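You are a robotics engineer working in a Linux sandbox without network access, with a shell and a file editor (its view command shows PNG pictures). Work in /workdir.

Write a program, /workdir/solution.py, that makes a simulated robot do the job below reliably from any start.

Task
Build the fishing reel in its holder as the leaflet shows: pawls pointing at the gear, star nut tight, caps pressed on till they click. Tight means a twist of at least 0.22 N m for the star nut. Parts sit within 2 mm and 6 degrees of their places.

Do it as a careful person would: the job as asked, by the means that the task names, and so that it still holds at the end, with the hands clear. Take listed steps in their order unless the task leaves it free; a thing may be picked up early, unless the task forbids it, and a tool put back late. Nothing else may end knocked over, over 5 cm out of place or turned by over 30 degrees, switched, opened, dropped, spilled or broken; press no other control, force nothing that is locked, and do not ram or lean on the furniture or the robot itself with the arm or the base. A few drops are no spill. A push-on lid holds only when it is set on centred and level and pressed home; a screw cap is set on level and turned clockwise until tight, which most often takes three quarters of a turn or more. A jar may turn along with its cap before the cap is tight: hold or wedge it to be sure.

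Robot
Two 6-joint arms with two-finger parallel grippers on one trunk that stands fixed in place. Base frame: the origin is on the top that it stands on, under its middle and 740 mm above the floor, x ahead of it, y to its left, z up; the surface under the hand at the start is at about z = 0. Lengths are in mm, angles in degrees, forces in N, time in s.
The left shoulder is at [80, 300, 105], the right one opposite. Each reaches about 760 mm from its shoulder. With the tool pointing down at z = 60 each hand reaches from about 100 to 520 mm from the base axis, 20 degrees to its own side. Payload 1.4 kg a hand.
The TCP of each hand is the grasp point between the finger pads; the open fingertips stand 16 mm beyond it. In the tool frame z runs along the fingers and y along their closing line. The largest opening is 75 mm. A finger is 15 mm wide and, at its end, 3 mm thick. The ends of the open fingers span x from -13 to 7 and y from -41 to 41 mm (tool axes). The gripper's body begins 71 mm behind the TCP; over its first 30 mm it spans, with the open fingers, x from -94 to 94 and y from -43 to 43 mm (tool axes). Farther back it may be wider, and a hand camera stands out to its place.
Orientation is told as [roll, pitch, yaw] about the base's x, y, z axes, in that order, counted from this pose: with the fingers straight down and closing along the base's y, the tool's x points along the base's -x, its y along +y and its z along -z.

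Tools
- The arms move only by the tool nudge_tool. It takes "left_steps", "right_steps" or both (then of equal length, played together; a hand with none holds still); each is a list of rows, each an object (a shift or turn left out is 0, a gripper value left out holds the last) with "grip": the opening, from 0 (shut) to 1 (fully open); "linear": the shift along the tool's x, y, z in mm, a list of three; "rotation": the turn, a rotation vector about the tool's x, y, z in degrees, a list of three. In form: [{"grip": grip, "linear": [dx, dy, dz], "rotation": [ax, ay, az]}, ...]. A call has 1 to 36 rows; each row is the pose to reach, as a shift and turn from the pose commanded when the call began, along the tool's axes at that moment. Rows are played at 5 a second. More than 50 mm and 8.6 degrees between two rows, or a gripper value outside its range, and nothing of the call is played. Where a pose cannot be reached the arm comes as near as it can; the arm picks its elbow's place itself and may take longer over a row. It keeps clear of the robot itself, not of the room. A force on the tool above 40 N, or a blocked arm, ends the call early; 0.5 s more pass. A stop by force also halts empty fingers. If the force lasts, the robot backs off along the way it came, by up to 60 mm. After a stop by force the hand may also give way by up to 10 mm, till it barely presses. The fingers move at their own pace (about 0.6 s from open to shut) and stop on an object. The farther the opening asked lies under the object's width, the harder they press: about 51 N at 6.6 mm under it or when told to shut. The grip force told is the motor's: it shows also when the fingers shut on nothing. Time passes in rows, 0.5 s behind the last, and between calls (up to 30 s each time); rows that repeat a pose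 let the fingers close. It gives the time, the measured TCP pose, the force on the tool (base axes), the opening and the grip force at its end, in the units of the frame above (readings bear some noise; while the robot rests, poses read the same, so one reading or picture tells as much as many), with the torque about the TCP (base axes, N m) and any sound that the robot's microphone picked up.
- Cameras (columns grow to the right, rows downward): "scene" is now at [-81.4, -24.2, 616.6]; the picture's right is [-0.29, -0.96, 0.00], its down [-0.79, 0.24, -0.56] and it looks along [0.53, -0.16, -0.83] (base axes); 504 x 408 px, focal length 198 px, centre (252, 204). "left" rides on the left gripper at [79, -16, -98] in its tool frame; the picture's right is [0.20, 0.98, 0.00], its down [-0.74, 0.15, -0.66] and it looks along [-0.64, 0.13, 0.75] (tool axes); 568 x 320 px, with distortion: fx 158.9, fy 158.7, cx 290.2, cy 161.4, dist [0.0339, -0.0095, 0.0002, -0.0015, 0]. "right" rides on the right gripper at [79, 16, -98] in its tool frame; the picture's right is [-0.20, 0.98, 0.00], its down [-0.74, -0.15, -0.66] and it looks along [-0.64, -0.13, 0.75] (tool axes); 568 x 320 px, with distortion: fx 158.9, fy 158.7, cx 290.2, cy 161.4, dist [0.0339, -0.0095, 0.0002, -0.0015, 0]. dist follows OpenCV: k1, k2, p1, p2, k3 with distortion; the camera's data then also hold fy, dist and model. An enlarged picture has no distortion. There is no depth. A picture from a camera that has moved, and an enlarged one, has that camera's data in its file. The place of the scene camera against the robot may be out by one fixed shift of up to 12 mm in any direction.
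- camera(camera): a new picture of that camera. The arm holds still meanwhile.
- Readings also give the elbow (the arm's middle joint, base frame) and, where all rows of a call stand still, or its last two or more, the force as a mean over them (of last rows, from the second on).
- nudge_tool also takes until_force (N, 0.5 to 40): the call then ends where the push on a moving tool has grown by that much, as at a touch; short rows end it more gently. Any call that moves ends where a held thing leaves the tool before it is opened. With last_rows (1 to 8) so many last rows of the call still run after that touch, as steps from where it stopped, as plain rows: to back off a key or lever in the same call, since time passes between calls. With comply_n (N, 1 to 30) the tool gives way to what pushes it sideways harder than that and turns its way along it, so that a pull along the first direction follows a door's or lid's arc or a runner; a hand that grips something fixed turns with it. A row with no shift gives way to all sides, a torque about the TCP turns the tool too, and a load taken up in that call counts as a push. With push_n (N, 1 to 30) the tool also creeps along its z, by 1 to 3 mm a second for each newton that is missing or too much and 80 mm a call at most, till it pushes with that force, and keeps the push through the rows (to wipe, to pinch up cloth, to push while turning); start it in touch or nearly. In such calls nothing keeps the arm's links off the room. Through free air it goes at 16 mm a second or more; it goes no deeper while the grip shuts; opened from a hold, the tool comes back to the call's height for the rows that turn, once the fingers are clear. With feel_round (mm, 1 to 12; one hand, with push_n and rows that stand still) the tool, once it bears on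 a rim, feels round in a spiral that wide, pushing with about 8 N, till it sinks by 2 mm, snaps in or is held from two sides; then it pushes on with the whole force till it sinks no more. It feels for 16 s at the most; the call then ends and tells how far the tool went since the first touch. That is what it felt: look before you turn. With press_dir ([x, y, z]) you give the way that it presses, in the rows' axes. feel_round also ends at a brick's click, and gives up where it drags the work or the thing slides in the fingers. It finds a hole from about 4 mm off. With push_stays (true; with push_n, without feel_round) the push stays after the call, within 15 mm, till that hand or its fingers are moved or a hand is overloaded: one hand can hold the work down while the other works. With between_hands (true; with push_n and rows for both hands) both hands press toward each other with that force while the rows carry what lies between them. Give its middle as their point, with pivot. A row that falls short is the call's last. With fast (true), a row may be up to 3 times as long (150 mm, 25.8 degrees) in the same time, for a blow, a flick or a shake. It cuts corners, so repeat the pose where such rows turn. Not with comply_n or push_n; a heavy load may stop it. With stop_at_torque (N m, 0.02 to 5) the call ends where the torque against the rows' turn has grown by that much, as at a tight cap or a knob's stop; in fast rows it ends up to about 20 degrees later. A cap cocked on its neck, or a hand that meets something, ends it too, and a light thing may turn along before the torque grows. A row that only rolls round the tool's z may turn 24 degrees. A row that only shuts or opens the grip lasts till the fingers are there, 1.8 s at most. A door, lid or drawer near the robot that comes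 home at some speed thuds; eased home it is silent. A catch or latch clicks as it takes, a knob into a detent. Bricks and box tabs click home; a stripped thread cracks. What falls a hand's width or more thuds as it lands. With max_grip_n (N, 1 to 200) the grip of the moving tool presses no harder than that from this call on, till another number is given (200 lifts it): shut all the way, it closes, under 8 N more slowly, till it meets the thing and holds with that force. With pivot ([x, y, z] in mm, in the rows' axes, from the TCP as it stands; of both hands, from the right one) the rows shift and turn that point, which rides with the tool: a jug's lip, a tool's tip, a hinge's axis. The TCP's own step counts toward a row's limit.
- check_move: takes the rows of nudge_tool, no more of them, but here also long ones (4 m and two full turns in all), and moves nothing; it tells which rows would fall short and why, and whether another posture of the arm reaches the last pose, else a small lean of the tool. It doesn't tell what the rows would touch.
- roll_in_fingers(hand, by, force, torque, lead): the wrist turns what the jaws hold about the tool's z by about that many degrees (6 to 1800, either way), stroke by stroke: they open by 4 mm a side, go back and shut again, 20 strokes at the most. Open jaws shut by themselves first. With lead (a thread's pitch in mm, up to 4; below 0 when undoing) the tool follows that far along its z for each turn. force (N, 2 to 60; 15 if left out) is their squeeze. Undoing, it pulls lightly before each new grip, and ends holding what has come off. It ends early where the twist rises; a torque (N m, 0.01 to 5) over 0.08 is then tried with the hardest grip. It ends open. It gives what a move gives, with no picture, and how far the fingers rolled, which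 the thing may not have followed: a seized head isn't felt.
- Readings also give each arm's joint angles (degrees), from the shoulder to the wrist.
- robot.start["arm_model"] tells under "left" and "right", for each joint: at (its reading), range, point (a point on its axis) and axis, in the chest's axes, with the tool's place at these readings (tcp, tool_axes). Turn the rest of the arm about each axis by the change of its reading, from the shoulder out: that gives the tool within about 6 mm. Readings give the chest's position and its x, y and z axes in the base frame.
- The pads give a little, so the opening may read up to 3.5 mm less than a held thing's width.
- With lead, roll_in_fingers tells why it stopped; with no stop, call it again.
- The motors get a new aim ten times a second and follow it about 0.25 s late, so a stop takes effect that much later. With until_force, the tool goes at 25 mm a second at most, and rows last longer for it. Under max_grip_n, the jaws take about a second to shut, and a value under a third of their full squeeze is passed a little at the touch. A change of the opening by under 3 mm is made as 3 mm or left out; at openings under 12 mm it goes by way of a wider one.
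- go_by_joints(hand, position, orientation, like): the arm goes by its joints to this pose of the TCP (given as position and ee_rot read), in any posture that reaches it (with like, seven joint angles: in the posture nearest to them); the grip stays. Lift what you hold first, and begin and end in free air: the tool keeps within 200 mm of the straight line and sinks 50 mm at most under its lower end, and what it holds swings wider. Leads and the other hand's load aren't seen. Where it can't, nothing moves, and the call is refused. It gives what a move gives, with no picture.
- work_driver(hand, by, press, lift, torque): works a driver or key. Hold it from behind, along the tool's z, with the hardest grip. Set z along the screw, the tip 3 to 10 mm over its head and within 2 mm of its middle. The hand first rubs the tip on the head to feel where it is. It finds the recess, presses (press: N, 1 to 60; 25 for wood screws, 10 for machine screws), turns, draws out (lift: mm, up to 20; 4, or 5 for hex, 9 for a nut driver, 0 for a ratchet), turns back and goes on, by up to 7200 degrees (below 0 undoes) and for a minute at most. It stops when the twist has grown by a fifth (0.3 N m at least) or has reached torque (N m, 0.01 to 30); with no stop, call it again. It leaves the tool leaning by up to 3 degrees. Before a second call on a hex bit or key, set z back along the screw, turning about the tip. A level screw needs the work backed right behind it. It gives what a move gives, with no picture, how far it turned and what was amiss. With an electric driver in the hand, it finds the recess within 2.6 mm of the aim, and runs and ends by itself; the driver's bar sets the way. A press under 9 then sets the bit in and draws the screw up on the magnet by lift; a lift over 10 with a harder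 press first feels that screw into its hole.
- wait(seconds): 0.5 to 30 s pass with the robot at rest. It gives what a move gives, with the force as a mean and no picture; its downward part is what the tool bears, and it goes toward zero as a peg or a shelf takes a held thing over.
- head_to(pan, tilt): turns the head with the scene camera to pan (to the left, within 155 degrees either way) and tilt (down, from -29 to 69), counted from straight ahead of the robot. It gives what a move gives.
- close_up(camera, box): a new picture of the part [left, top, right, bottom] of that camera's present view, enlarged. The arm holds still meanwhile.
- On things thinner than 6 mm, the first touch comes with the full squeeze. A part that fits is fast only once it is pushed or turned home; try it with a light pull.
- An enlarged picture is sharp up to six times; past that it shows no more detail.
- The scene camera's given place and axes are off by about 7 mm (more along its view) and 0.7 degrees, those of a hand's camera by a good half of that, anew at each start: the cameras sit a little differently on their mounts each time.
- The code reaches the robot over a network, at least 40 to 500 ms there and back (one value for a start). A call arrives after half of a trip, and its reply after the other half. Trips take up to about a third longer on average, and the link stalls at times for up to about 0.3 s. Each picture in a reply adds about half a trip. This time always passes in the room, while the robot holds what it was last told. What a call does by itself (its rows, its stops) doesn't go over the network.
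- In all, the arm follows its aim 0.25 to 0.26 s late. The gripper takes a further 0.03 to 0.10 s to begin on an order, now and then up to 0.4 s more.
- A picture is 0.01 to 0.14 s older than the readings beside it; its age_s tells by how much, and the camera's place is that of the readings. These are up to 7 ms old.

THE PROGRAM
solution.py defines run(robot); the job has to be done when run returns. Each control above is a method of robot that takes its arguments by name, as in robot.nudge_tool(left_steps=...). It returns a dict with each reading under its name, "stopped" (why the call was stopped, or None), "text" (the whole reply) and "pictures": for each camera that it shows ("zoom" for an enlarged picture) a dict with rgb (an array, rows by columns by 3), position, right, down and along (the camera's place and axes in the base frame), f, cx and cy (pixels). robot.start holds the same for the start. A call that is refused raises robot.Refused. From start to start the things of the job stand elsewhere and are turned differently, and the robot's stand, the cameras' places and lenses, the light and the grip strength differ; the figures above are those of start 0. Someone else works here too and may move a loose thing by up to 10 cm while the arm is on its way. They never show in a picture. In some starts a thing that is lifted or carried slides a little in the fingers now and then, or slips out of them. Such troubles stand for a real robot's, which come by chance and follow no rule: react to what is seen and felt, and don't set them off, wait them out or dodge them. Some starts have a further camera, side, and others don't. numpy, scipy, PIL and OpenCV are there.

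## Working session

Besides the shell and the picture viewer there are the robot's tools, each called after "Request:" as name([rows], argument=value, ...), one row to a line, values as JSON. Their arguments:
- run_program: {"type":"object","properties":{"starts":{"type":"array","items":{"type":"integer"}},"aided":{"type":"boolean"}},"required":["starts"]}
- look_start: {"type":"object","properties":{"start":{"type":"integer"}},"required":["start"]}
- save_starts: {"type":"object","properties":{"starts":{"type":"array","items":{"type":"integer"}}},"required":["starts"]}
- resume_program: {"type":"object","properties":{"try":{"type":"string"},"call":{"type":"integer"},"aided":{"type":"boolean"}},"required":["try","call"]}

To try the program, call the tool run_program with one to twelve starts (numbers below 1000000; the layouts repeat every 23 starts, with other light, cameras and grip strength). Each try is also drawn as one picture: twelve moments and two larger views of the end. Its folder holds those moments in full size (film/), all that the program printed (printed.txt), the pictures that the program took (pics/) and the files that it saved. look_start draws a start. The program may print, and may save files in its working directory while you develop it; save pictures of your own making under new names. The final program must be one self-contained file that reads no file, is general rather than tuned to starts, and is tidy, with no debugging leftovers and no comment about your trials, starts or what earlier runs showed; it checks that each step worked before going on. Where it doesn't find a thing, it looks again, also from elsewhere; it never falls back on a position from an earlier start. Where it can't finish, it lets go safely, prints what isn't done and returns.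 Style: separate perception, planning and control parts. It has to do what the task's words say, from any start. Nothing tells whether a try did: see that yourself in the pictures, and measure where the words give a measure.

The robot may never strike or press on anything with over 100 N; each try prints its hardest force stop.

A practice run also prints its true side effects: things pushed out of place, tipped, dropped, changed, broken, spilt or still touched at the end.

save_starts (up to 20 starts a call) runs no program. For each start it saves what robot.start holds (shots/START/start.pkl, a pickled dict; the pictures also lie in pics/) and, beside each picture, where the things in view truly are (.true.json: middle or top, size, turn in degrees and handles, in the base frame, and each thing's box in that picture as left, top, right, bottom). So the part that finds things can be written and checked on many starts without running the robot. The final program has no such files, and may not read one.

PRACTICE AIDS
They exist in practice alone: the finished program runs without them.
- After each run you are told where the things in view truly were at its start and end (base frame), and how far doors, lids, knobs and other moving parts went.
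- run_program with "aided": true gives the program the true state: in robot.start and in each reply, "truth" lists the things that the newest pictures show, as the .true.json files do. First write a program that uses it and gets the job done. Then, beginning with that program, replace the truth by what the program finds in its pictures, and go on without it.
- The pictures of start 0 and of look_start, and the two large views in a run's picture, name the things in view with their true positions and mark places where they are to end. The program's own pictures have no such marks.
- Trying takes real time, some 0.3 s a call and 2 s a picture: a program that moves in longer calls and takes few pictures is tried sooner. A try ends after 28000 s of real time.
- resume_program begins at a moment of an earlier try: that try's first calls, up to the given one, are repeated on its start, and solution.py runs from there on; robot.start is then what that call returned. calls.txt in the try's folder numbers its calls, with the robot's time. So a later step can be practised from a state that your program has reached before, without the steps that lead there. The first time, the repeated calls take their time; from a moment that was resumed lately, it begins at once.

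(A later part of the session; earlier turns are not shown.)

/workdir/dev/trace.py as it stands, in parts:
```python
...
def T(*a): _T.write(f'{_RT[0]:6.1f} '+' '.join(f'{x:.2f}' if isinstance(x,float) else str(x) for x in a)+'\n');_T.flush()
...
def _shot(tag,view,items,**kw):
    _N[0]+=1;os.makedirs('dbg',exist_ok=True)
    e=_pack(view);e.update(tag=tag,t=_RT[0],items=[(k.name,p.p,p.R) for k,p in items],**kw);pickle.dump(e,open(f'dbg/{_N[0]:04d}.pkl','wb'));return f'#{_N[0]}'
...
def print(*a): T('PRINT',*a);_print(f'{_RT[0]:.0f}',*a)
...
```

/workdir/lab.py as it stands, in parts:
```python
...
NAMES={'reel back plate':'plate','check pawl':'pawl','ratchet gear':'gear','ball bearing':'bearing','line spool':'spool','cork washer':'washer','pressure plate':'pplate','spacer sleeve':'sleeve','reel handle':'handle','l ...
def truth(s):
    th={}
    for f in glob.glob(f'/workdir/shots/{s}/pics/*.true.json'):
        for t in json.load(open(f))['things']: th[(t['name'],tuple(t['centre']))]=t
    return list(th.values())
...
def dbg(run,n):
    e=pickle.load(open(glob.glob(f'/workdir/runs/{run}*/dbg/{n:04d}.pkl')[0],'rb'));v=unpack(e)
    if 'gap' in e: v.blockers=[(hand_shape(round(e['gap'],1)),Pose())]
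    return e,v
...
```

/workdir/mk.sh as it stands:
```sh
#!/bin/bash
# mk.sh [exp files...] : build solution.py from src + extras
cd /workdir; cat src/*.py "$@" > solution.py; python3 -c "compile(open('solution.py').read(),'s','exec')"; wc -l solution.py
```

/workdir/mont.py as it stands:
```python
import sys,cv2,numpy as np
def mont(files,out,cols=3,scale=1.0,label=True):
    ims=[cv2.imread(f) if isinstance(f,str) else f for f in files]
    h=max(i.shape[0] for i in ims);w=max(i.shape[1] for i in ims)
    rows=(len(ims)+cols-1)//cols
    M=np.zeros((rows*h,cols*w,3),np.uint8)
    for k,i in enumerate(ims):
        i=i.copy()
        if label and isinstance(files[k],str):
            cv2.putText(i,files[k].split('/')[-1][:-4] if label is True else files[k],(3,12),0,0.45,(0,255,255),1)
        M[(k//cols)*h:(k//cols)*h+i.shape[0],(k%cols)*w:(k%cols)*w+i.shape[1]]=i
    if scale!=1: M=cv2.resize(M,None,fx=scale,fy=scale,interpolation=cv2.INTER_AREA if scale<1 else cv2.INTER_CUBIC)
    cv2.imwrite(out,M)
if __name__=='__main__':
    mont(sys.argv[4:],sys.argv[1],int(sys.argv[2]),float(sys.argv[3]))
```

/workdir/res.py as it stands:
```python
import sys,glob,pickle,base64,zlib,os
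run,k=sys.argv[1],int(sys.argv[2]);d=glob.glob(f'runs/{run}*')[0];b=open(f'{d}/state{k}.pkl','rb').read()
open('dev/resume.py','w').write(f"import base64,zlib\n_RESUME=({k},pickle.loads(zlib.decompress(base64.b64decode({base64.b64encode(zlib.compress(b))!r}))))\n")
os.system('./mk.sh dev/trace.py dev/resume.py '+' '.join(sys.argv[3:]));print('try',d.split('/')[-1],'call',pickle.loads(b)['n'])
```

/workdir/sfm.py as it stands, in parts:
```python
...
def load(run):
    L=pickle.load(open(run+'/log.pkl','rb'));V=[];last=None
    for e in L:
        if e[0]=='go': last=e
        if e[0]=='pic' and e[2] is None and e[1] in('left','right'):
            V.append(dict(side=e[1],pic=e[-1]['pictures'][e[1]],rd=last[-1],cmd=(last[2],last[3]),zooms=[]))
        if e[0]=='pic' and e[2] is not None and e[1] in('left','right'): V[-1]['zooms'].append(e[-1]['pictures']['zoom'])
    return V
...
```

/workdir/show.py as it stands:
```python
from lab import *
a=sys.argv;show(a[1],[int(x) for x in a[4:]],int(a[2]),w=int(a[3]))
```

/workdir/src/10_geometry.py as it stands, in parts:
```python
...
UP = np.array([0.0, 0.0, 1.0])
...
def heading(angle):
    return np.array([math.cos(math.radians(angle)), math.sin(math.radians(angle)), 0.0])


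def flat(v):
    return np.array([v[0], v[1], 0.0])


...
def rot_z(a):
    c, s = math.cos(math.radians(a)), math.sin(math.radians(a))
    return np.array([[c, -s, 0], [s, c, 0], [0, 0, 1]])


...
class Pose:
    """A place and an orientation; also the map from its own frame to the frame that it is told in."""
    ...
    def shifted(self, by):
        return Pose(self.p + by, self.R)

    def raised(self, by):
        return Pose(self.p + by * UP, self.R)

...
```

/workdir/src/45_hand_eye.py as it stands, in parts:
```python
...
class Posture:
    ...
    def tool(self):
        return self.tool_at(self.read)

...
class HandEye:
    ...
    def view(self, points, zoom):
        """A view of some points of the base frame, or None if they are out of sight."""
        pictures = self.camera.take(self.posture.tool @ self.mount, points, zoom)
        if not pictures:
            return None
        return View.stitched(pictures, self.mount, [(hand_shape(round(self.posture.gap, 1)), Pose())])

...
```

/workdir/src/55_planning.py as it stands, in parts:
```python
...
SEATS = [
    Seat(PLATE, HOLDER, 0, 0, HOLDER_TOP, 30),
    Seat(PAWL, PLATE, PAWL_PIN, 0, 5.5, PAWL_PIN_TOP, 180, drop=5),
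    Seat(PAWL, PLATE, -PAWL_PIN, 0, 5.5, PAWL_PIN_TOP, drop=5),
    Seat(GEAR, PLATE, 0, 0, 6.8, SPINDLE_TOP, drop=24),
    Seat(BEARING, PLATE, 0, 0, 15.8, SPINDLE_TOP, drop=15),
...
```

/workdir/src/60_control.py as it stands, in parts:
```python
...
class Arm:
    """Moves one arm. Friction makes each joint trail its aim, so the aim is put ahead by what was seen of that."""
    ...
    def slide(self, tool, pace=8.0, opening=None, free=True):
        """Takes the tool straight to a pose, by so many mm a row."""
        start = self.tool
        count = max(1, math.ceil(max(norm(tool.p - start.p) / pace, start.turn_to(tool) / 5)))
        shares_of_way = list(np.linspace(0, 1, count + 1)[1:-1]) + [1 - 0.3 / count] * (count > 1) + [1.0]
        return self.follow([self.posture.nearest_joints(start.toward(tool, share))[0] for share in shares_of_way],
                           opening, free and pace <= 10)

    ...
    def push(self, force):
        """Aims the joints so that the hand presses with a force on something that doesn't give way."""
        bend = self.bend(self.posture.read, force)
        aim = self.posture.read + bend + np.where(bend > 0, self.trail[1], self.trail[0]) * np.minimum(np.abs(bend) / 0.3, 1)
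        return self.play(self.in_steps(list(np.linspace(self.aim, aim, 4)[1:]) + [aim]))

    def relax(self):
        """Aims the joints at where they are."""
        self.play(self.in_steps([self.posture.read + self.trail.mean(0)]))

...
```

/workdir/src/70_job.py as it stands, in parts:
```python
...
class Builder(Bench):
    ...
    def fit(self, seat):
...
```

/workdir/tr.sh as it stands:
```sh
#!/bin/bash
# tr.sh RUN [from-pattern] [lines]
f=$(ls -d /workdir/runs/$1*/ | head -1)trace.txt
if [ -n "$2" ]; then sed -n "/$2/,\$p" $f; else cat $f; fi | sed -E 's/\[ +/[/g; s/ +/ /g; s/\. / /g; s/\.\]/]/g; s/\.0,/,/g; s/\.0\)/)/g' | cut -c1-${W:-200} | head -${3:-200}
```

```bash
cd /workdir && grep -E "STOPPED|TEXT" runs/018_start3/trace.txt | cut -c1-260 | sort -k2 | uniq -f1 | head -8; cat > exp/e11.py <<'E'
def _snap(arm,tag):
    v=arm.eye.view(arm.tool([(0,0,16)]),4.0);n=_shot(tag,v,[],gap=arm.gap,tool=(arm.tool.p,arm.tool.R))
    T('  SNAP',n,tag,'tool',arm.tool.p,'load',arm.load and arm.load.pose.p,arm.load and round(arm.load.pose.tilt,1),'F',np.array(arm.reply[arm.side+'_force']))
_ol=Arm.lower
def _lower(arm,tool,step=9.0):
    r=_ol(arm,tool,step)
    if r: return r
    _snap(arm,'blocked')
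    here=Pose([*tool.p[:2],arm.tool.p[2]],tool.R)
    for rad in (2,4):
        for a in range(0,360,60):
            arm.slide(here.shifted(rad*heading(a)-3*UP),free=False)
    arm.slide(here.raised(-3),free=False);_snap(arm,'wiggled')
    for f in (6,9,12,15,18,21,24):
        z=arm.tool.p[2]
        for i in range(4):
            arm.push(-f*UP+0.25*flat(tool.p-arm.tool.p));_snap(arm,f'push{f}')
            if z-arm.tool.p[2]<1: break
            z=arm.tool.p[2]
            if z<tool.p[2]+3: break
        if z<tool.p[2]+3: break
    arm.relax();_snap(arm,'relaxed')
    return False
Arm.lower=_lower
def _hook(b,k,st):
    b.fit(SEATS[k]);_snap(b.arms[1],'end')
E
python3 res.py 020_start24 4 exp/e11.py
```

```text
1059.0   TEXT left hand out of reach, approached as far as the arm can: row 19 (row 19: the arm would meet the robot's body; short by 4.0 mm and 3.0 degrees)
1292.0   TEXT left hand out of reach, approached as far as the arm can: row 24 (row 24: the arm would meet the robot's body; short by 10.0 mm and 3.0 degrees)
 639.3   TEXT left hand out of reach, approached as far as the arm can: row 6 (row 6: the arm would meet the other arm; short by 24.0 mm and 4.0 degrees)
2430 solution.py
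try 020_start24 call 204
```

Request:
resume_program(try="020_start24", call=204, aided=true)

```text
start 24: the program ran to its end; ended at 329 s after 90 calls; force stops 0; side effects: none; picture: runs/021_start24/film.png
truly, at the start (base frame, mm): reel back plate middle [142.0, -58.0, 49.0], turned -1.0 degrees; check pawl middle [152.0, 119.0, 5.0], turned 76.0 degrees; check pawl middle [417.0, -47.0, 5.0], turned 173.0 degrees; ratchet gear middle [297.0, 140.0, 5.0], turned 104.0 degrees; ball bearing middle [359.0, 70.0, 4.0], turned 59.0 degrees; line spool middle [160.0, -623.0, 29.0], turned -78.0 degrees; ball bearing middle [393.0, -137.0, 4.0], turned -74.0 degrees; cork washer middle [449.0, -244.0, 17.0], turned -52.0 degrees; pressure plate middle [453.0, -369.0, 4.0], turned 41.0 degrees; spacer sleeve middle [366.0, -270.0, 6.0], turned 124.0 degrees; reel handle middle [422.0, -609.0, 13.0], turned 94.0 degrees; reel handle middle [354.0, -446.0, 13.0], turned 14.0 degrees; line guard middle [432.0, 88.0, 21.0], turned -158.0 degrees; spindle cap middle [373.0, -528.0, 7.0], turned 153.0 degrees; handle cap middle [348.0, 0.0, 7.0], turned -53.0 degrees; washer rest middle [449.0, -244.0, 8.0], turned -52.0 degrees
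truly, at the end (base frame, mm): reel back plate middle [290.0, -180.0, 67.0], turned -90.0 degrees; check pawl middle [286.0, -211.0, 29.0], turned 90.0 degrees; check pawl middle [286.0, -148.0, 29.0], turned -89.0 degrees; ratchet gear middle [287.0, -180.0, 30.0], turned 89.0 degrees; ball bearing middle [286.0, -180.0, 47.0], turned 44.0 degrees; ball bearing middle [393.0, -137.0, 4.0], turned -74.0 degrees; cork washer middle [449.0, -244.0, 17.0], turned -52.0 degrees; pressure plate middle [453.0, -369.0, 4.0], turned 41.0 degrees; spacer sleeve middle [366.0, -270.0, 6.0], turned 124.0 degrees; reel handle middle [354.0, -446.0, 13.0], turned 14.0 degrees; line guard middle [432.0, 88.0, 21.0], turned -158.0 degrees; star nut middle [189.0, -403.0, 6.0], turned -122.0 degrees; spindle cap middle [373.0, -528.0, 7.0], turned 153.0 degrees; handle cap middle [348.0, 0.0, 7.0], turned -53.0 degrees; handle cap middle [308.0, 52.0, 7.0], turned -42.0 degrees; washer rest middle [449.0, -244.0, 8.0], turned -52.0 degrees
250 again: the bearing isn't where it was
```

```bash
cd /workdir && W=170 ./tr.sh 021_start24 "" 400 | grep -v -E "travel|follow #|held #" | tail -n +8 | sed -n '1,200p' | tail -95
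```

```text
 0.0 TRUTH0 {'name': 'line guard', 'centre': [432, 88, 21.0], 'size': [50, 14, 41.0], 'yaw': -158, 'tilt': 0, 'foot_top_z': [0, 41.0]}
 0.0 TRUTH0 {'name': 'spindle cap', 'centre': [373, -528, 7.0], 'size': [19, 19, 13.0], 'yaw': 153, 'tilt': 0, 'foot_top_z': [0, 13.0]}
 0.0 TRUTH0 {'name': 'handle cap', 'centre': [348, 0, 7.0], 'size': [16, 16, 13.0], 'yaw': -53, 'tilt': 0, 'foot_top_z': [0, 13.0]}
 0.0 TRUTH0 {'name': 'washer rest', 'centre': [449, -244, 8.0], 'size': [60, 50, 15.0], 'yaw': -52, 'tilt': 0, 'foot_top_z': [0, 15.0]}
 0.0 TRUTH0 {'name': 'star nut', 'centre': [189, -403, 6.0], 'size': [44, 38, 11.0], 'yaw': -122, 'tilt': 0, 'foot_top_z': [0, 11.0]}
 240.1 ==== FIT 4 bearing call 208 cpu 0
 240.1 plan bearing ('right', np.float64(1.7), 10)
 243.8 round #3 ['holder 0.64 [286 -180.3]', 'bearing 0.56 [396 -135.9]'] err [-0.3 0.8 -0.7 -0.4 -0.7 -1.5 -5.3 2.1 3.9]
 243.8 plan bearing ('right', np.float64(1.7), 10)
 243.8 PICK right bearing [396 -135.9 0 ] r 373 way -26 lean 10 spare 6.00
 249.7 slide [-1.5 -1.3 -5.6] miss [1.6 -0.4 1.6] 0.30 F [0.1 0.2 0.4]
 249.7 PRINT again: the bearing isn't where it was
 249.7 plan bearing ('right', np.float64(1.6), 10)
 254.5 round #10 ['handle cap 0.81 [308.7 56.7]', 'handle cap 0.76 [349.6 2.6]', 'bearing 0.63 [360 74.1]', 'pawl 0.34 [422 89.6]'] err [-0.3 0.7 -0.7 0 -0.8 -1.5 -4.4 1.
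 254.5 plan bearing ('right', np.float64(1.6), 10)
 254.5 PICK right bearing [360 74.1 0 ] r 479 way -6 lean 10 spare 6.00
 258.8 slide [0 -3.1 -1.1] miss [1.7 2 0.7] 0.40 F [0.8 0.8 0.2]
 259.8 slide [-1.7 -1.9 -6.7] miss [-0.5 0.1 -2.7] 0.20 F [-0.9 0.9 -1.3]
 261.0 slide [1.7 -1 3.2] miss [-0.1 1.1 1.8] 0.10 F [-2 -1.5 -0.8]
 262.5 slide [0.1 -1 -9.8] miss [0.1 0.6 -0.5] 0.10 F [2 2.8 0.7]
 263.9 slide [-0 -0.6 -6 ] miss [0.1 0.6 5 ] 0.50 F [1.9 2.5 2.9]
 263.9 felt 2.48
 264.7 TRUTH ball bearing (358, 71, 4) 59.00
 266.1 closed 22.10 56.20
 266.1 TRUTH ball bearing (358, 72, 17) 59.00
 267.6 slide [0 0 12] miss [0.8 0.4 1.9] 0.20 F [1.8 1.8 -1.1] load z 13.91
 267.6 TRUTH ball bearing (286, -178, 137) 44.00 tilt 1
 272.6 TRUTH ball bearing (286, -178, 138) 44.00 tilt 1
 272.6 TRUTH ball bearing (286, -179, 127) 44.00 tilt 1
 274.7 slide [1.5 -1.8 -11.7] miss [-1.1 0.1 1.8] 0.20 F [1.9 0.6 0.8] load z 124.77
 274.7 TRUTH ball bearing (287, -179, 120) 44.00 tilt 1
 276.4 slide [1.3 -0.3 -6.1] miss [-0.9 0.3 -1.3] 0.50 F [-0.7 -0.1 0 ] load z 117.17
 276.4 TRUTH ball bearing (286, -179, 121) 44.00 tilt 1
 278.1 slide [0.5 -0.4 0.8] miss [-1.1 0.1 0.1] 0.20 F [0.2 0.9 0.4] load z 118.05
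 278.1 TRUTH ball bearing (286, -181, 120) 44.00
 279.1 slide [1.1 -0.1 -0 ] miss [-1.3 -1.2 -0.7] 0.40 F [-1.7 -0.7 -0.6] load z 117.32
 279.1 TRUTH ball bearing (288, -180, 119) 44.00
 280.2 slide [1.2 1.2 0.7] miss [0.1 0.9 -1.7] 0.30 F [0.9 -0.9 -0.6] load z 116.29
 280.2 TRUTH ball bearing (287, -180, 120) 44.00 tilt 1
 281.2 slide [-0.2 -1 1.7] miss [-0.1 -1 -0.5] 0.30 F [1.1 0.5 -0.8] load z 117.51
 281.2 TRUTH ball bearing (288, -180, 114) 44.00 tilt 1
 282.8 slide [0 1 -8.5] miss [0.2 1.1 1.8] 0.40 F [-0.1 0.4 0.8] load z 110.75
 282.8 TRUTH ball bearing (288, -180, 104) 44.00 tilt 1
 284.2 slide [-0.1 -1 -9 ] miss [0.7 -0.6 -0.4] 0.40 F [-0.6 -0.4 0.6] load z 101.35
 284.2 TRUTH ball bearing (287, -180, 95) 44.00 tilt 1
 285.7 slide [-0.7 0.6 -9 ] miss [-0.8 0.4 -0.6] 0.10 F [0.6 0 0.7] load z 91.73
 285.7 TRUTH ball bearing (287, -180, 92) 44.00 tilt 1
 287.1 slide [0.9 -0.4 -9 ] miss [-0.3 -0.5 5.9] 0.20 F [0 1.1 7.1] load z 88.61
 287.1 SNAP #26 blocked tool [287.4 -180.9 106.5] load [287.7 -180.8 88.6] 0.10 F [0 1.1 7.1]
 288.3 slide [2.3 0.5 -3 ] miss [-2.2 -0.6 3 ] 0.20 F [-2.1 -0.2 5.2] load z 88.61
 289.3 slide [1.2 2.3 -3 ] miss [-2 -1 3] 0.30 F [-1.7 -0.7 2.6] load z 88.64
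 290.3 slide [0.1 0.9 -3 ] miss [-0.1 -0.8 3 ] 0.30 F [0.6 0 3.1] load z 88.64
 291.3 slide [-0.8 -1 -3 ] miss [1.4 -0.3 3.2] 0.60 F [2.1 0.1 2.4] load z 88.78
 292.3 slide [-0.2 -1.5 -3.2] miss [0.4 1.2 3 ] 0.50 F [-0.6 1 3.2] load z 88.56
 293.4 slide [1.7 -1.1 -2.9] miss [-1.5 1.2 2.8] 0.50 F [-3.1 -1.5 3.6] load z 88.44
 293.4 TRUTH ball bearing (287, -180, 92) 44.00
 294.4 slide [4.6 0.6 -2.8] miss [-3.9 -0.7 2.8] 0.40 F [-2.4 -0.7 2 ] load z 88.48
 295.4 slide [1.8 4.2 -2.9] miss [-3.2 -2.6 3 ] 0.40 F [0.5 -0.7 5.2] load z 88.61
 296.4 slide [-0.8 2.5 -3 ] miss [0.4 -2.1 3.3] 0.40 F [1.6 -1 1.1] load z 88.86
 296.4 TRUTH ball bearing (287, -180, 92) 44.00 tilt 2
 297.4 slide [-2.3 -1.4 -3.3] miss [3.2 -0.1 3.4] 1.00 F [2.3 0.7 2 ] load z 88.93
 298.5 slide [-0.9 -3.3 -3.3] miss [1.3 2.9 3.1] 0.90 F [0.5 0.9 2.9] load z 88.69
 299.5 slide [2.9 -2.8 -3.1] miss [-2.2 2.6 3.1] 0.80 F [-2 0.4 0.7] load z 88.71
 300.5 slide [0.2 1 -3.1] miss [-1.1 0.8 2.9] 0.50 F [0.3 -0.6 4.1] load z 88.53
 300.5 SNAP #27 wiggled tool [286.5 -179.6 106.4] load [286.9 -179.5 88.5] 0.50 F [0.3 -0.6 4.1]
 302.1 SNAP #28 push6 tool [286.4 -179.8 106.1] load [286.8 -179.7 88.2] 0.30 F [-0.6 -1.5 6.3]
 302.1 TRUTH ball bearing (287, -180, 90) 44.00 tilt 1
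 303.7 SNAP #29 push9 tool [286.1 -180.2 104.2] load [286.4 -180.2 86.3] 0.20 F [-1.2 -0.5 9.2]
 305.3 SNAP #30 push9 tool [286.2 -180.1 104.1] load [286.5 -180.1 86.2] 0.20 F [0.2 -0.7 10.9]
 305.3 TRUTH ball bearing (287, -180, 89) 44.00 tilt 1
 306.9 SNAP #31 push12 tool [286.2 -180.3 102.8] load [286.5 -180.2 84.9] 0.20 F [-0.3 0.9 11.1]
 306.9 TRUTH ball bearing (287, -180, 88) 44.00 tilt 1
 308.5 SNAP #32 push12 tool [286.1 -180.1 102.1] load [286.4 -180.1 84.2] 0.20 F [0.9 -0.3 13.3]
 308.5 TRUTH ball bearing (287, -180, 85) 44.00 tilt 1
 310.1 SNAP #33 push15 tool [286.1 -180.6 98.7] load [286.3 -180.5 80.8] 0.30 F [-0.8 -0.5 15 ]
 310.1 TRUTH ball bearing (287, -180, 83) 44.00
 311.8 SNAP #34 push15 tool [286.3 -180.6 97.1] load [286.4 -180.6 79.2] 0.60 F [-0.9 -0.2 13.6]
 311.8 TRUTH ball bearing (287, -180, 82) 44.00
 313.4 SNAP #35 push15 tool [286.6 -180.7 95.8] load [286.7 -180.7 77.9] 0.60 F [0 -0.9 14.2]
 313.4 TRUTH ball bearing (287, -180, 80) 44.00
 314.9 SNAP #36 push15 tool [286.3 -180.4 94.1] load [286.4 -180.4 76.2] 0.60 F [-0.4 0.1 14.2]
 314.9 TRUTH ball bearing (287, -180, 74) 44.00
 316.6 SNAP #37 push18 tool [286 -180.6 88.1] load [286.1 -180.6 70.1] 0.90 F [-0.6 0.5 14.7]
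 316.6 TRUTH ball bearing (286, -180, 69) 44.00
 318.2 SNAP #38 push18 tool [285.7 -180.5 83.1] load [285.8 -180.5 65.2] 0.90 F [0.2 -0.9 13.7]
 318.2 TRUTH ball bearing (286, -180, 64) 44.00
 319.8 SNAP #39 push18 tool [285.7 -180.4 77.2] load [285.7 -180.5 59.3] 1.20 F [-0.3 -0.3 13.2]
 319.8 TRUTH ball bearing (286, -180, 57) 44.00 tilt 1
 321.4 SNAP #40 push18 tool [285.9 -180.3 71.1] load [285.8 -180.4 53.2] 1.50 F [-0.1 0.9 13.3]
 321.4 TRUTH ball bearing (286, -180, 47) 44.00 tilt 1
 323.0 SNAP #41 push21 tool [285.9 -180.5 60.9] load [285.7 -180.7 43 ] 1.90 F [0.3 1.5 13.7]
 324.0 SNAP #42 relaxed tool [285.8 -179.9 62.2] load [285.6 -180 44.3] 1.70 F [-0.8 0 2.9]
 328.7 slide [0 0 75.5] miss [-0.1 -0.4 -0.3] 0.20 F [-0.4 -0.7 -0.5]
 328.7 SNAP #43 end tool [285.9 -180.3 137.4] load None None F [-0.4 -0.7 -0.5]
 328.7 END cpu 8.39
```

```bash
cd /workdir && W=170 ./tr.sh 021_start24 "243.8 PICK" 6; echo; W=170 ./tr.sh 020_start28 "FIT 6 " 32; echo;  W=700 ./tr.sh 020_start3 | grep -E "scene|round" | tail -4;  W=200 ./tr.sh 020_start3 "FIT 1 " 12
```

```text
 243.8 PICK right bearing [396 -135.9 0 ] r 373 way -26 lean 10 spare 6.00
 243.8 travel right [[393, -135, 70], [393, -135, 34]]
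 248.5 follow #4 bearing ok 0.60 418 tool [0.2 0.3 0.1] [0 -0 0] thing [-0.9 -1.7] -0.00
 249.7 slide [-1.5 -1.3 -5.6] miss [1.6 -0.4 1.6] 0.30 F [0.1 0.2 0.4]
 249.7 follow #5 bearing FAIL 0.00 0 tool [0 0 0] [0 0 0] thing [0 0] 0.00
 249.7 PRINT again: the bearing isn't where it was

 324.7 ==== FIT 6 bearing call 274 cpu 63
 324.7 plan bearing ('right', np.float64(1.7), 10)
 324.7 travel right [[403, -207, 169], [377, -86, 168], [362, -96, 78]]
 329.1 follow #121 holder ok 0.60 226 tool [0.3 0.3 -0.9] [0.2 -0 0 ] thing [-0.2 -0 ] -0.10
 329.1 follow #122 handle cap ok 0.68 40 tool [-0.1 -0.2 -0 ] [-0 0 0] thing [4.3 11 ] -0.00
 329.1 follow #123 handle cap ok 0.86 27 tool [-0.1 -0.2 -0 ] [-0 0 0] thing [2.3 4.4] 0.00
 329.1 follow #124 bearing ok 0.73 249 tool [-0.3 -0.2 -0 ] [-0 0.1 0.1] thing [6.3 3.5] 0.00
 329.1 round #125 ['holder 0.67 [404.1 -205.1]', 'handle cap 0.85 [360.7 -38.6]', 'handle cap 0.78 [452.3 -41.2]', 'bearing 0.73 [397.4 -73.1]'] err [0.2 0.2 -0.1 -2.5 -0
 329.1 plan bearing ('right', np.float64(2), 10)
 329.1 PICK right bearing [397.4 -73.1 0 ] r 406 way 86 lean 10 spare 6.00
 329.1 travel right [[398, -74, 70], [398, -74, 34]]
 329.1 TRUTH line spool (400, -208, 118) -45.00 tilt 2
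 329.1 TRUTH ball bearing (400, -209, 91) 54.00 tilt 2
 336.3 follow #126 bearing ok 0.75 592 tool [0.3 -0.1 -0.2] [-0 -0 -0] thing [-0.9 1 ] -0.00
 336.3 TRUTH line spool (401, -208, 117) -45.00 tilt 6
 336.3 TRUTH ball bearing (400, -210, 91) 54.00 tilt 6
 337.6 slide [-2.3 1.2 -6.3] miss [2.4 -0.6 2.5] 0.60 F [-0.8 -0.5 1.9]
 337.6 follow #127 bearing ok 0.72 591 tool [0.1 -0.1 -0.1] [-0 -0 -0] thing [-0.1 0.1] 0.00
 337.6 TRUTH line spool (401, -208, 117) -46.00 tilt 7
 337.6 TRUTH ball bearing (399, -210, 90) 53.00 tilt 7
 339.2 slide [-2.4 0.9 -10.4] miss [4.7 -3.3 6.3] 1.70 F [1.3 -0.3 5.4]
 339.2 TRUTH line spool (401, -208, 117) -47.00 tilt 7
 339.2 TRUTH ball bearing (399, -210, 90) 52.00 tilt 7
 341.0 slide [-4.3 3.1 -12.9] miss [6 -4.6 10.7] 2.60 F [0.4 0.4 6.5]
 341.0 felt 7.97
 343.1 closed 0.00 40.70
 344.5 TRUTH line spool (401, -208, 117) -47.00 tilt 6
 344.5 TRUTH ball bearing (399, -210, 90) 52.00 tilt 6
 346.1 slide [0 0 18] miss [0.9 0.7 -0.8] 0.10 F [-0.1 -0.8 -1.2]
 346.1 PRINT again: the fingers missed the bearing
 346.1 plan bearing ('right', np.float64(1.8), 10)
 346.1 travel right [[403, -74, 70], [367, -91, 79]]

 61.7 round #13 ['back plate 0.64 [172.2 50.7]'] err [-0.2 0 0.1 1.8 2.3 1.6 7.8 -6.7 -4.2]
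 102.5 round #23 [] err [-0.4 0.6 0.1 0.8 2 1.1 1.5 -7.4 3.4]
 109.4 round #24 [] err [-0.4 0.6 0.1 0.8 2 1.1 1.5 -7.4 3.4]
 115.2 round #26 ['sleeve 0.55 [272 -361.5]', 'pawl 0.32 [30.1 -399.8]'] err [-0.3 0.5 0.2 0.7 2.6 1.4 3.3 -7.8 5.3]
 97.5 ==== FIT 1 pawl call 77 cpu 23
 97.5 travel right [[283, -187, 170], [616, -479, 170]]
 102.5 round #23 [] err [-0.4 0.6 0.1 0.8 2 1.1 1.5 -7.4 3.4]
 102.5 travel right [[269, -368, 168], [573, -213, 200]]
 109.4 round #24 [] err [-0.4 0.6 0.1 0.8 2 1.1 1.5 -7.4 3.4]
 109.4 travel right [[100, -441, 145]]
 115.2 follow #25 sleeve ok 0.75 113 tool [3.9 0.1 1.7] [0.1 -0.6 -0.1] thing [-2.9 -0.6] -0.00
 115.2 round #26 ['sleeve 0.55 [272 -361.5]', 'pawl 0.32 [30.1 -399.8]'] err [-0.3 0.5 0.2 0.7 2.6 1.4 3.3 -7.8 5.3]
 115.2 plan pawl ('right', np.float64(3.2), 3)
 115.2 PRINT again: no place to look from
 115.2 plan pawl ('right', np.float64(3.2), 3)
 115.2 PRINT again: no place to look from
```

```bash
cd /workdir && grep -E "PICK" runs/018_start3/trace.txt | cut -c1-100; python3 show.py 021_start24 2 500 4 5; cp v/a.png v/b.png; python3 show.py 020_start3 2 500 26 ; python3 -c "
import cv2,numpy as np
a,b=cv2.imread('v/b.png'),cv2.imread('v/a.png');h=max(a.shape[0],b.shape[0])
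P=lambda x:cv2.copyMakeBorder(x,0,h-x.shape[0],0,0,0)
cv2.imwrite('v/a.png',np.hstack([P(a),P(b)[:,:520]]))"
```

```text
  60.4 PICK right back plate [172.4  50.2   0. ] r 367 way 1 lean 10 spare 6.00
  99.9 PICK right pawl [220.2 158.9   0. ] r 486 way -62 lean 10 spare 6.00
 189.3 PICK left pawl [221.9 199.7   0. ] r 190 way 41 lean 24 spare 6.00
 267.7 PICK left gear [329.6  98.2   0. ] r 336 way -1 lean 31 spare 6.00
 340.6 PICK left bearing [371.  302.1   0. ] r 311 way 0 lean 31 spare 6.00
 418.4 PICK right spool [ 439.2 -223.9    0. ] r 386 way 0 lean 10 spare 6.00
 459.3 PICK right bearing [354.2 170.1   0. ] r 554 way 2 lean 24 spare 6.00
 503.1 PICK right cork washer [ 378.8 -411.9   15. ] r 337 way 18 lean 10 spare 6.00
 546.1 PICK right pressure plate [ 474.2 -517.5    0. ] r 467 way 12 lean 10 spare 6.00
 584.8 PICK right sleeve [ 273.5 -363.8    0. ] r 222 way 16 lean 10 spare 6.00
```

View /workdir/v/a.png

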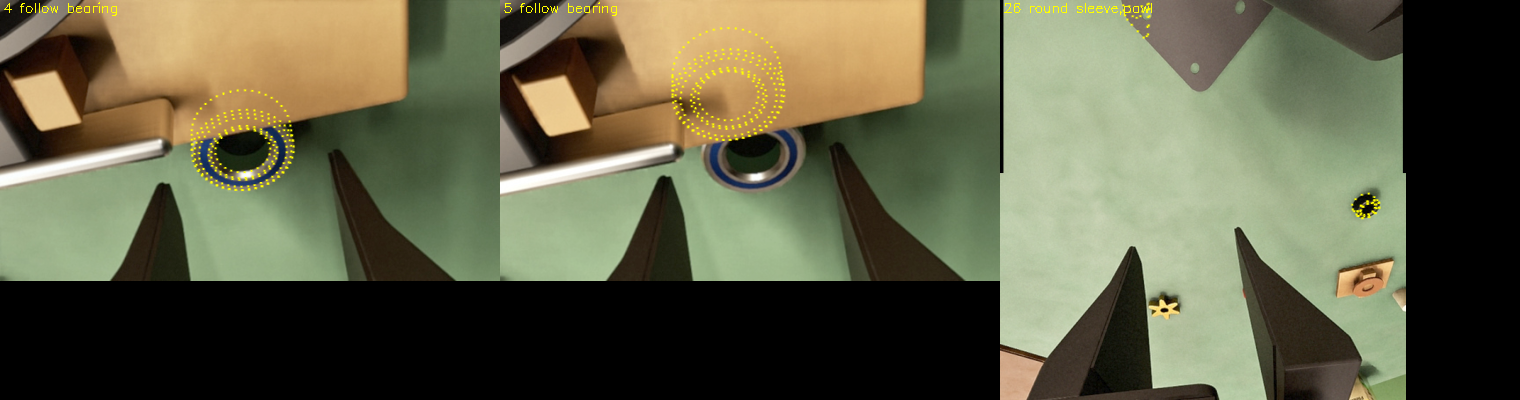

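```bash
cd /workdir && grep -E "survey #" runs/020_start3/trace.txt; grep -E "TRUTH0.*pawl" runs/018_start3/trace.txt runs/020_start3/trace.txt| cut -c1-200; cat > t41.py <<'E'
from lab import *
run=sys.argv[1];ims=[]
for n in map(int,sys.argv[2:]):
    e,v=dbg(run,n);print(v.size,v.pose.p);ims.append(cv2.resize((255*(v.rgb[:,:,::-1]/255)**.8).astype('u1'),None,fx=800/v.size[0],fy=800/v.size[0],interpolation=cv2.INTER_AREA))
mont(ims,'v/a.png',2)
E
python3 t41.py 020_start3 $(grep -E "survey #" runs/020_start3/trace.txt | sed -E 's/.*#([0-9]+).*/\1/')
```

```text
   0.0 survey #1 8.16 10
  38.3 survey #11 9.45 17
runs/018_start3/trace.txt:   0.0 TRUTH0 {'name': 'check pawl', 'centre': [224.0, 155.0, 5.0], 'size': [22.0, 15.0, 9.0], 'yaw': 9.0, 'tilt': 0, 'foot_top_z': [0.0, 9.0]}
runs/020_start3/trace.txt:   0.0 TRUTH0 {'name': 'check pawl', 'centre': [224.0, 155.0, 5.0], 'size': [22.0, 15.0, 9.0], 'yaw': 9.0, 'tilt': 0, 'foot_top_z': [0.0, 9.0]}
[1910 1435] [-172.8  609.7 1357.5]
[1910 1435] [-172.8  609.7 1357.5]
```

View /workdir/v/a.png

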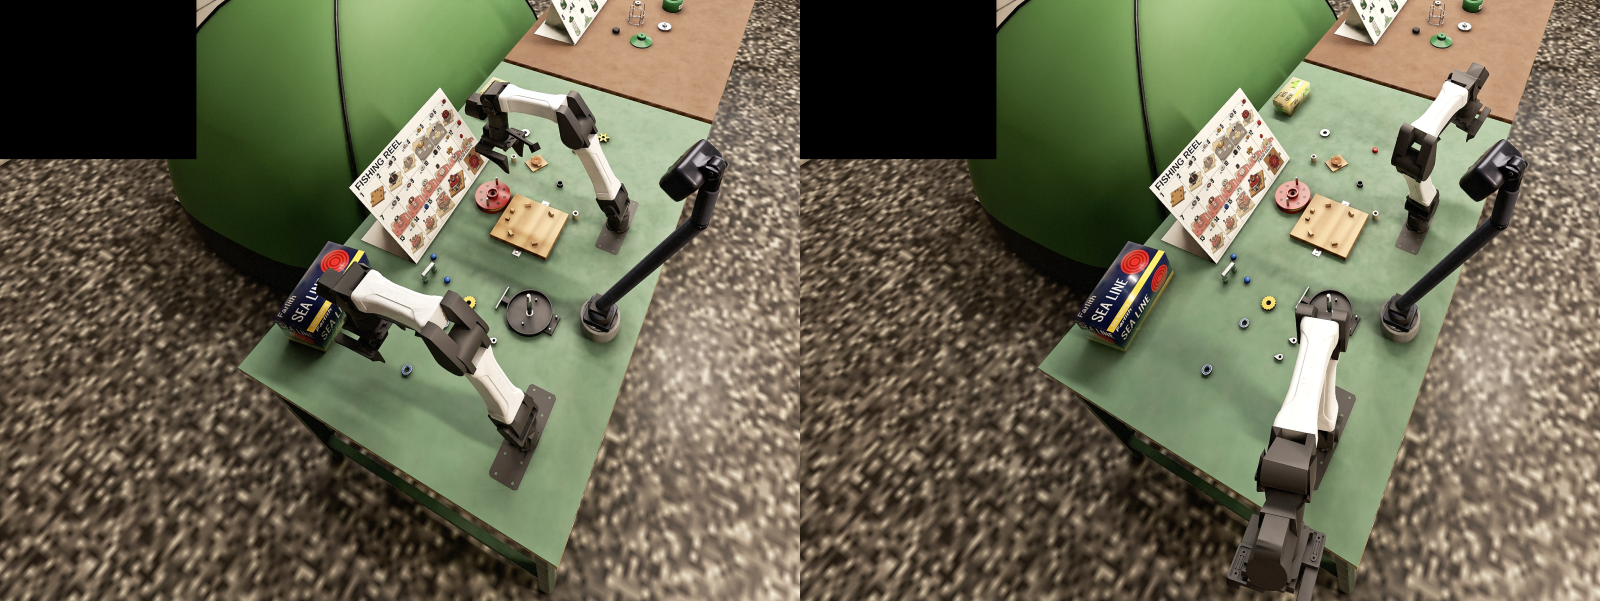

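```bash
cd /workdir && python3 - <<'E'
from lab import *
for s in range(23):
    T=[t for t in truth(s) if t['name'] in NAMES];o=[]
    for t in T:
        c=np.array(t['centre']);r=min(math.hypot(c[0]-60,c[1]-y) for y in(300,-300))
        if r>650 or r<150 or math.hypot(c[0],c[1])<110: o.append(f"{NAMES[t['name']]}({c[0]:.0f},{c[1]:.0f}) r{r:.0f}")
    print(s,len(T),*o)
E
sed -n '1,3p;150,152p' runs/018_start3/calls.txt | cut -c1-200
```

```text
0 15 gear(70,152) r148 sleeve(815,-326) r755 handle(764,-285) r704
1 16
2 16 handle(167,204) r144
3 13
4 13 plate(785,308) r725
5 16 pawl(102,-35) r268 pplate(647,-598) r658 guard(50,52) r248
6 15 pplate(103,37) r266
7 16 plate(789,315) r729 gear(711,413) r661 sleeve(88,-29) r272 scap(89,-180) r123
8 16
9 16 gear(800,451) r755 handle(76,-20) r280 scap(33,-104) r198
10 15 guard(742,413) r691
11 15 bearing(781,350) r723 scap(163,-205) r140
12 15 gear(785,312) r725 handle(163,285) r104
13 16 sleeve(7,-219) r97 scap(144,-197) r133
14 14 pplate(803,-274) r743
15 11 handle(807,-388) r752 scap(740,-485) r705
16 16 bearing(706,514) r681 handle(64,67) r233 star(29,161) r142
17 12 handle(714,-305) r654 guard(145,-199) r132
18 15 scap(823,-376) r767
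19 15
20 14 bearing(111,-182) r129 guard(170,-226) r133 scap(790,-351) r732
21 16
22 16 handle(186,-313) r127
1 0.2 s close_up
2 0.7 s close_up
3 1.1 s close_up
150 219.6 s close_up
151 220.0 s close_up
152 222.0 s nudge_tool
```

```bash
cd /workdir && cat > t42.py <<'E'
from lab import *
ims=[];k=.36
for s in [0,4,7,9,10,11,12,14,15,16,18,20]:
    im=np.full((int(1000*k),int(1500*k),3),255,'u1');P=lambda p:(int((750-p[1])*k),int((950-p[0])*k))
    for y in(300,-300): cv2.circle(im,P((60,y)),15,(0,0,0),2);cv2.circle(im,P((60,y)),int(690*k),(200,200,200),1)
    for t in truth(s):
        c=np.array(t['centre']);sx,sy,sz=t['size'];box=np.array([P(c+rot_z(t.get('yaw',0))@[a*sx/2,b*sy/2,0]) for a,b in((1,1),(1,-1),(-1,-1),(-1,1))])
        part=t['name'] in NAMES
        cv2.polylines(im,[box],True,(0,0,255) if part else (255,0,0),1);cv2.putText(im,NAMES.get(t['name'],t['name'][:7])[:6],(P(c)[0]+5,P(c)[1]),0,.35,(0,90,0))
    cv2.putText(im,str(s),(5,20),0,.7,(0,0,0),2);ims.append(cv2.copyMakeBorder(im,1,1,1,1,0))
mont(ims,'v/a.png',3)
E
python3 t42.py
```

```text
(no output)
```

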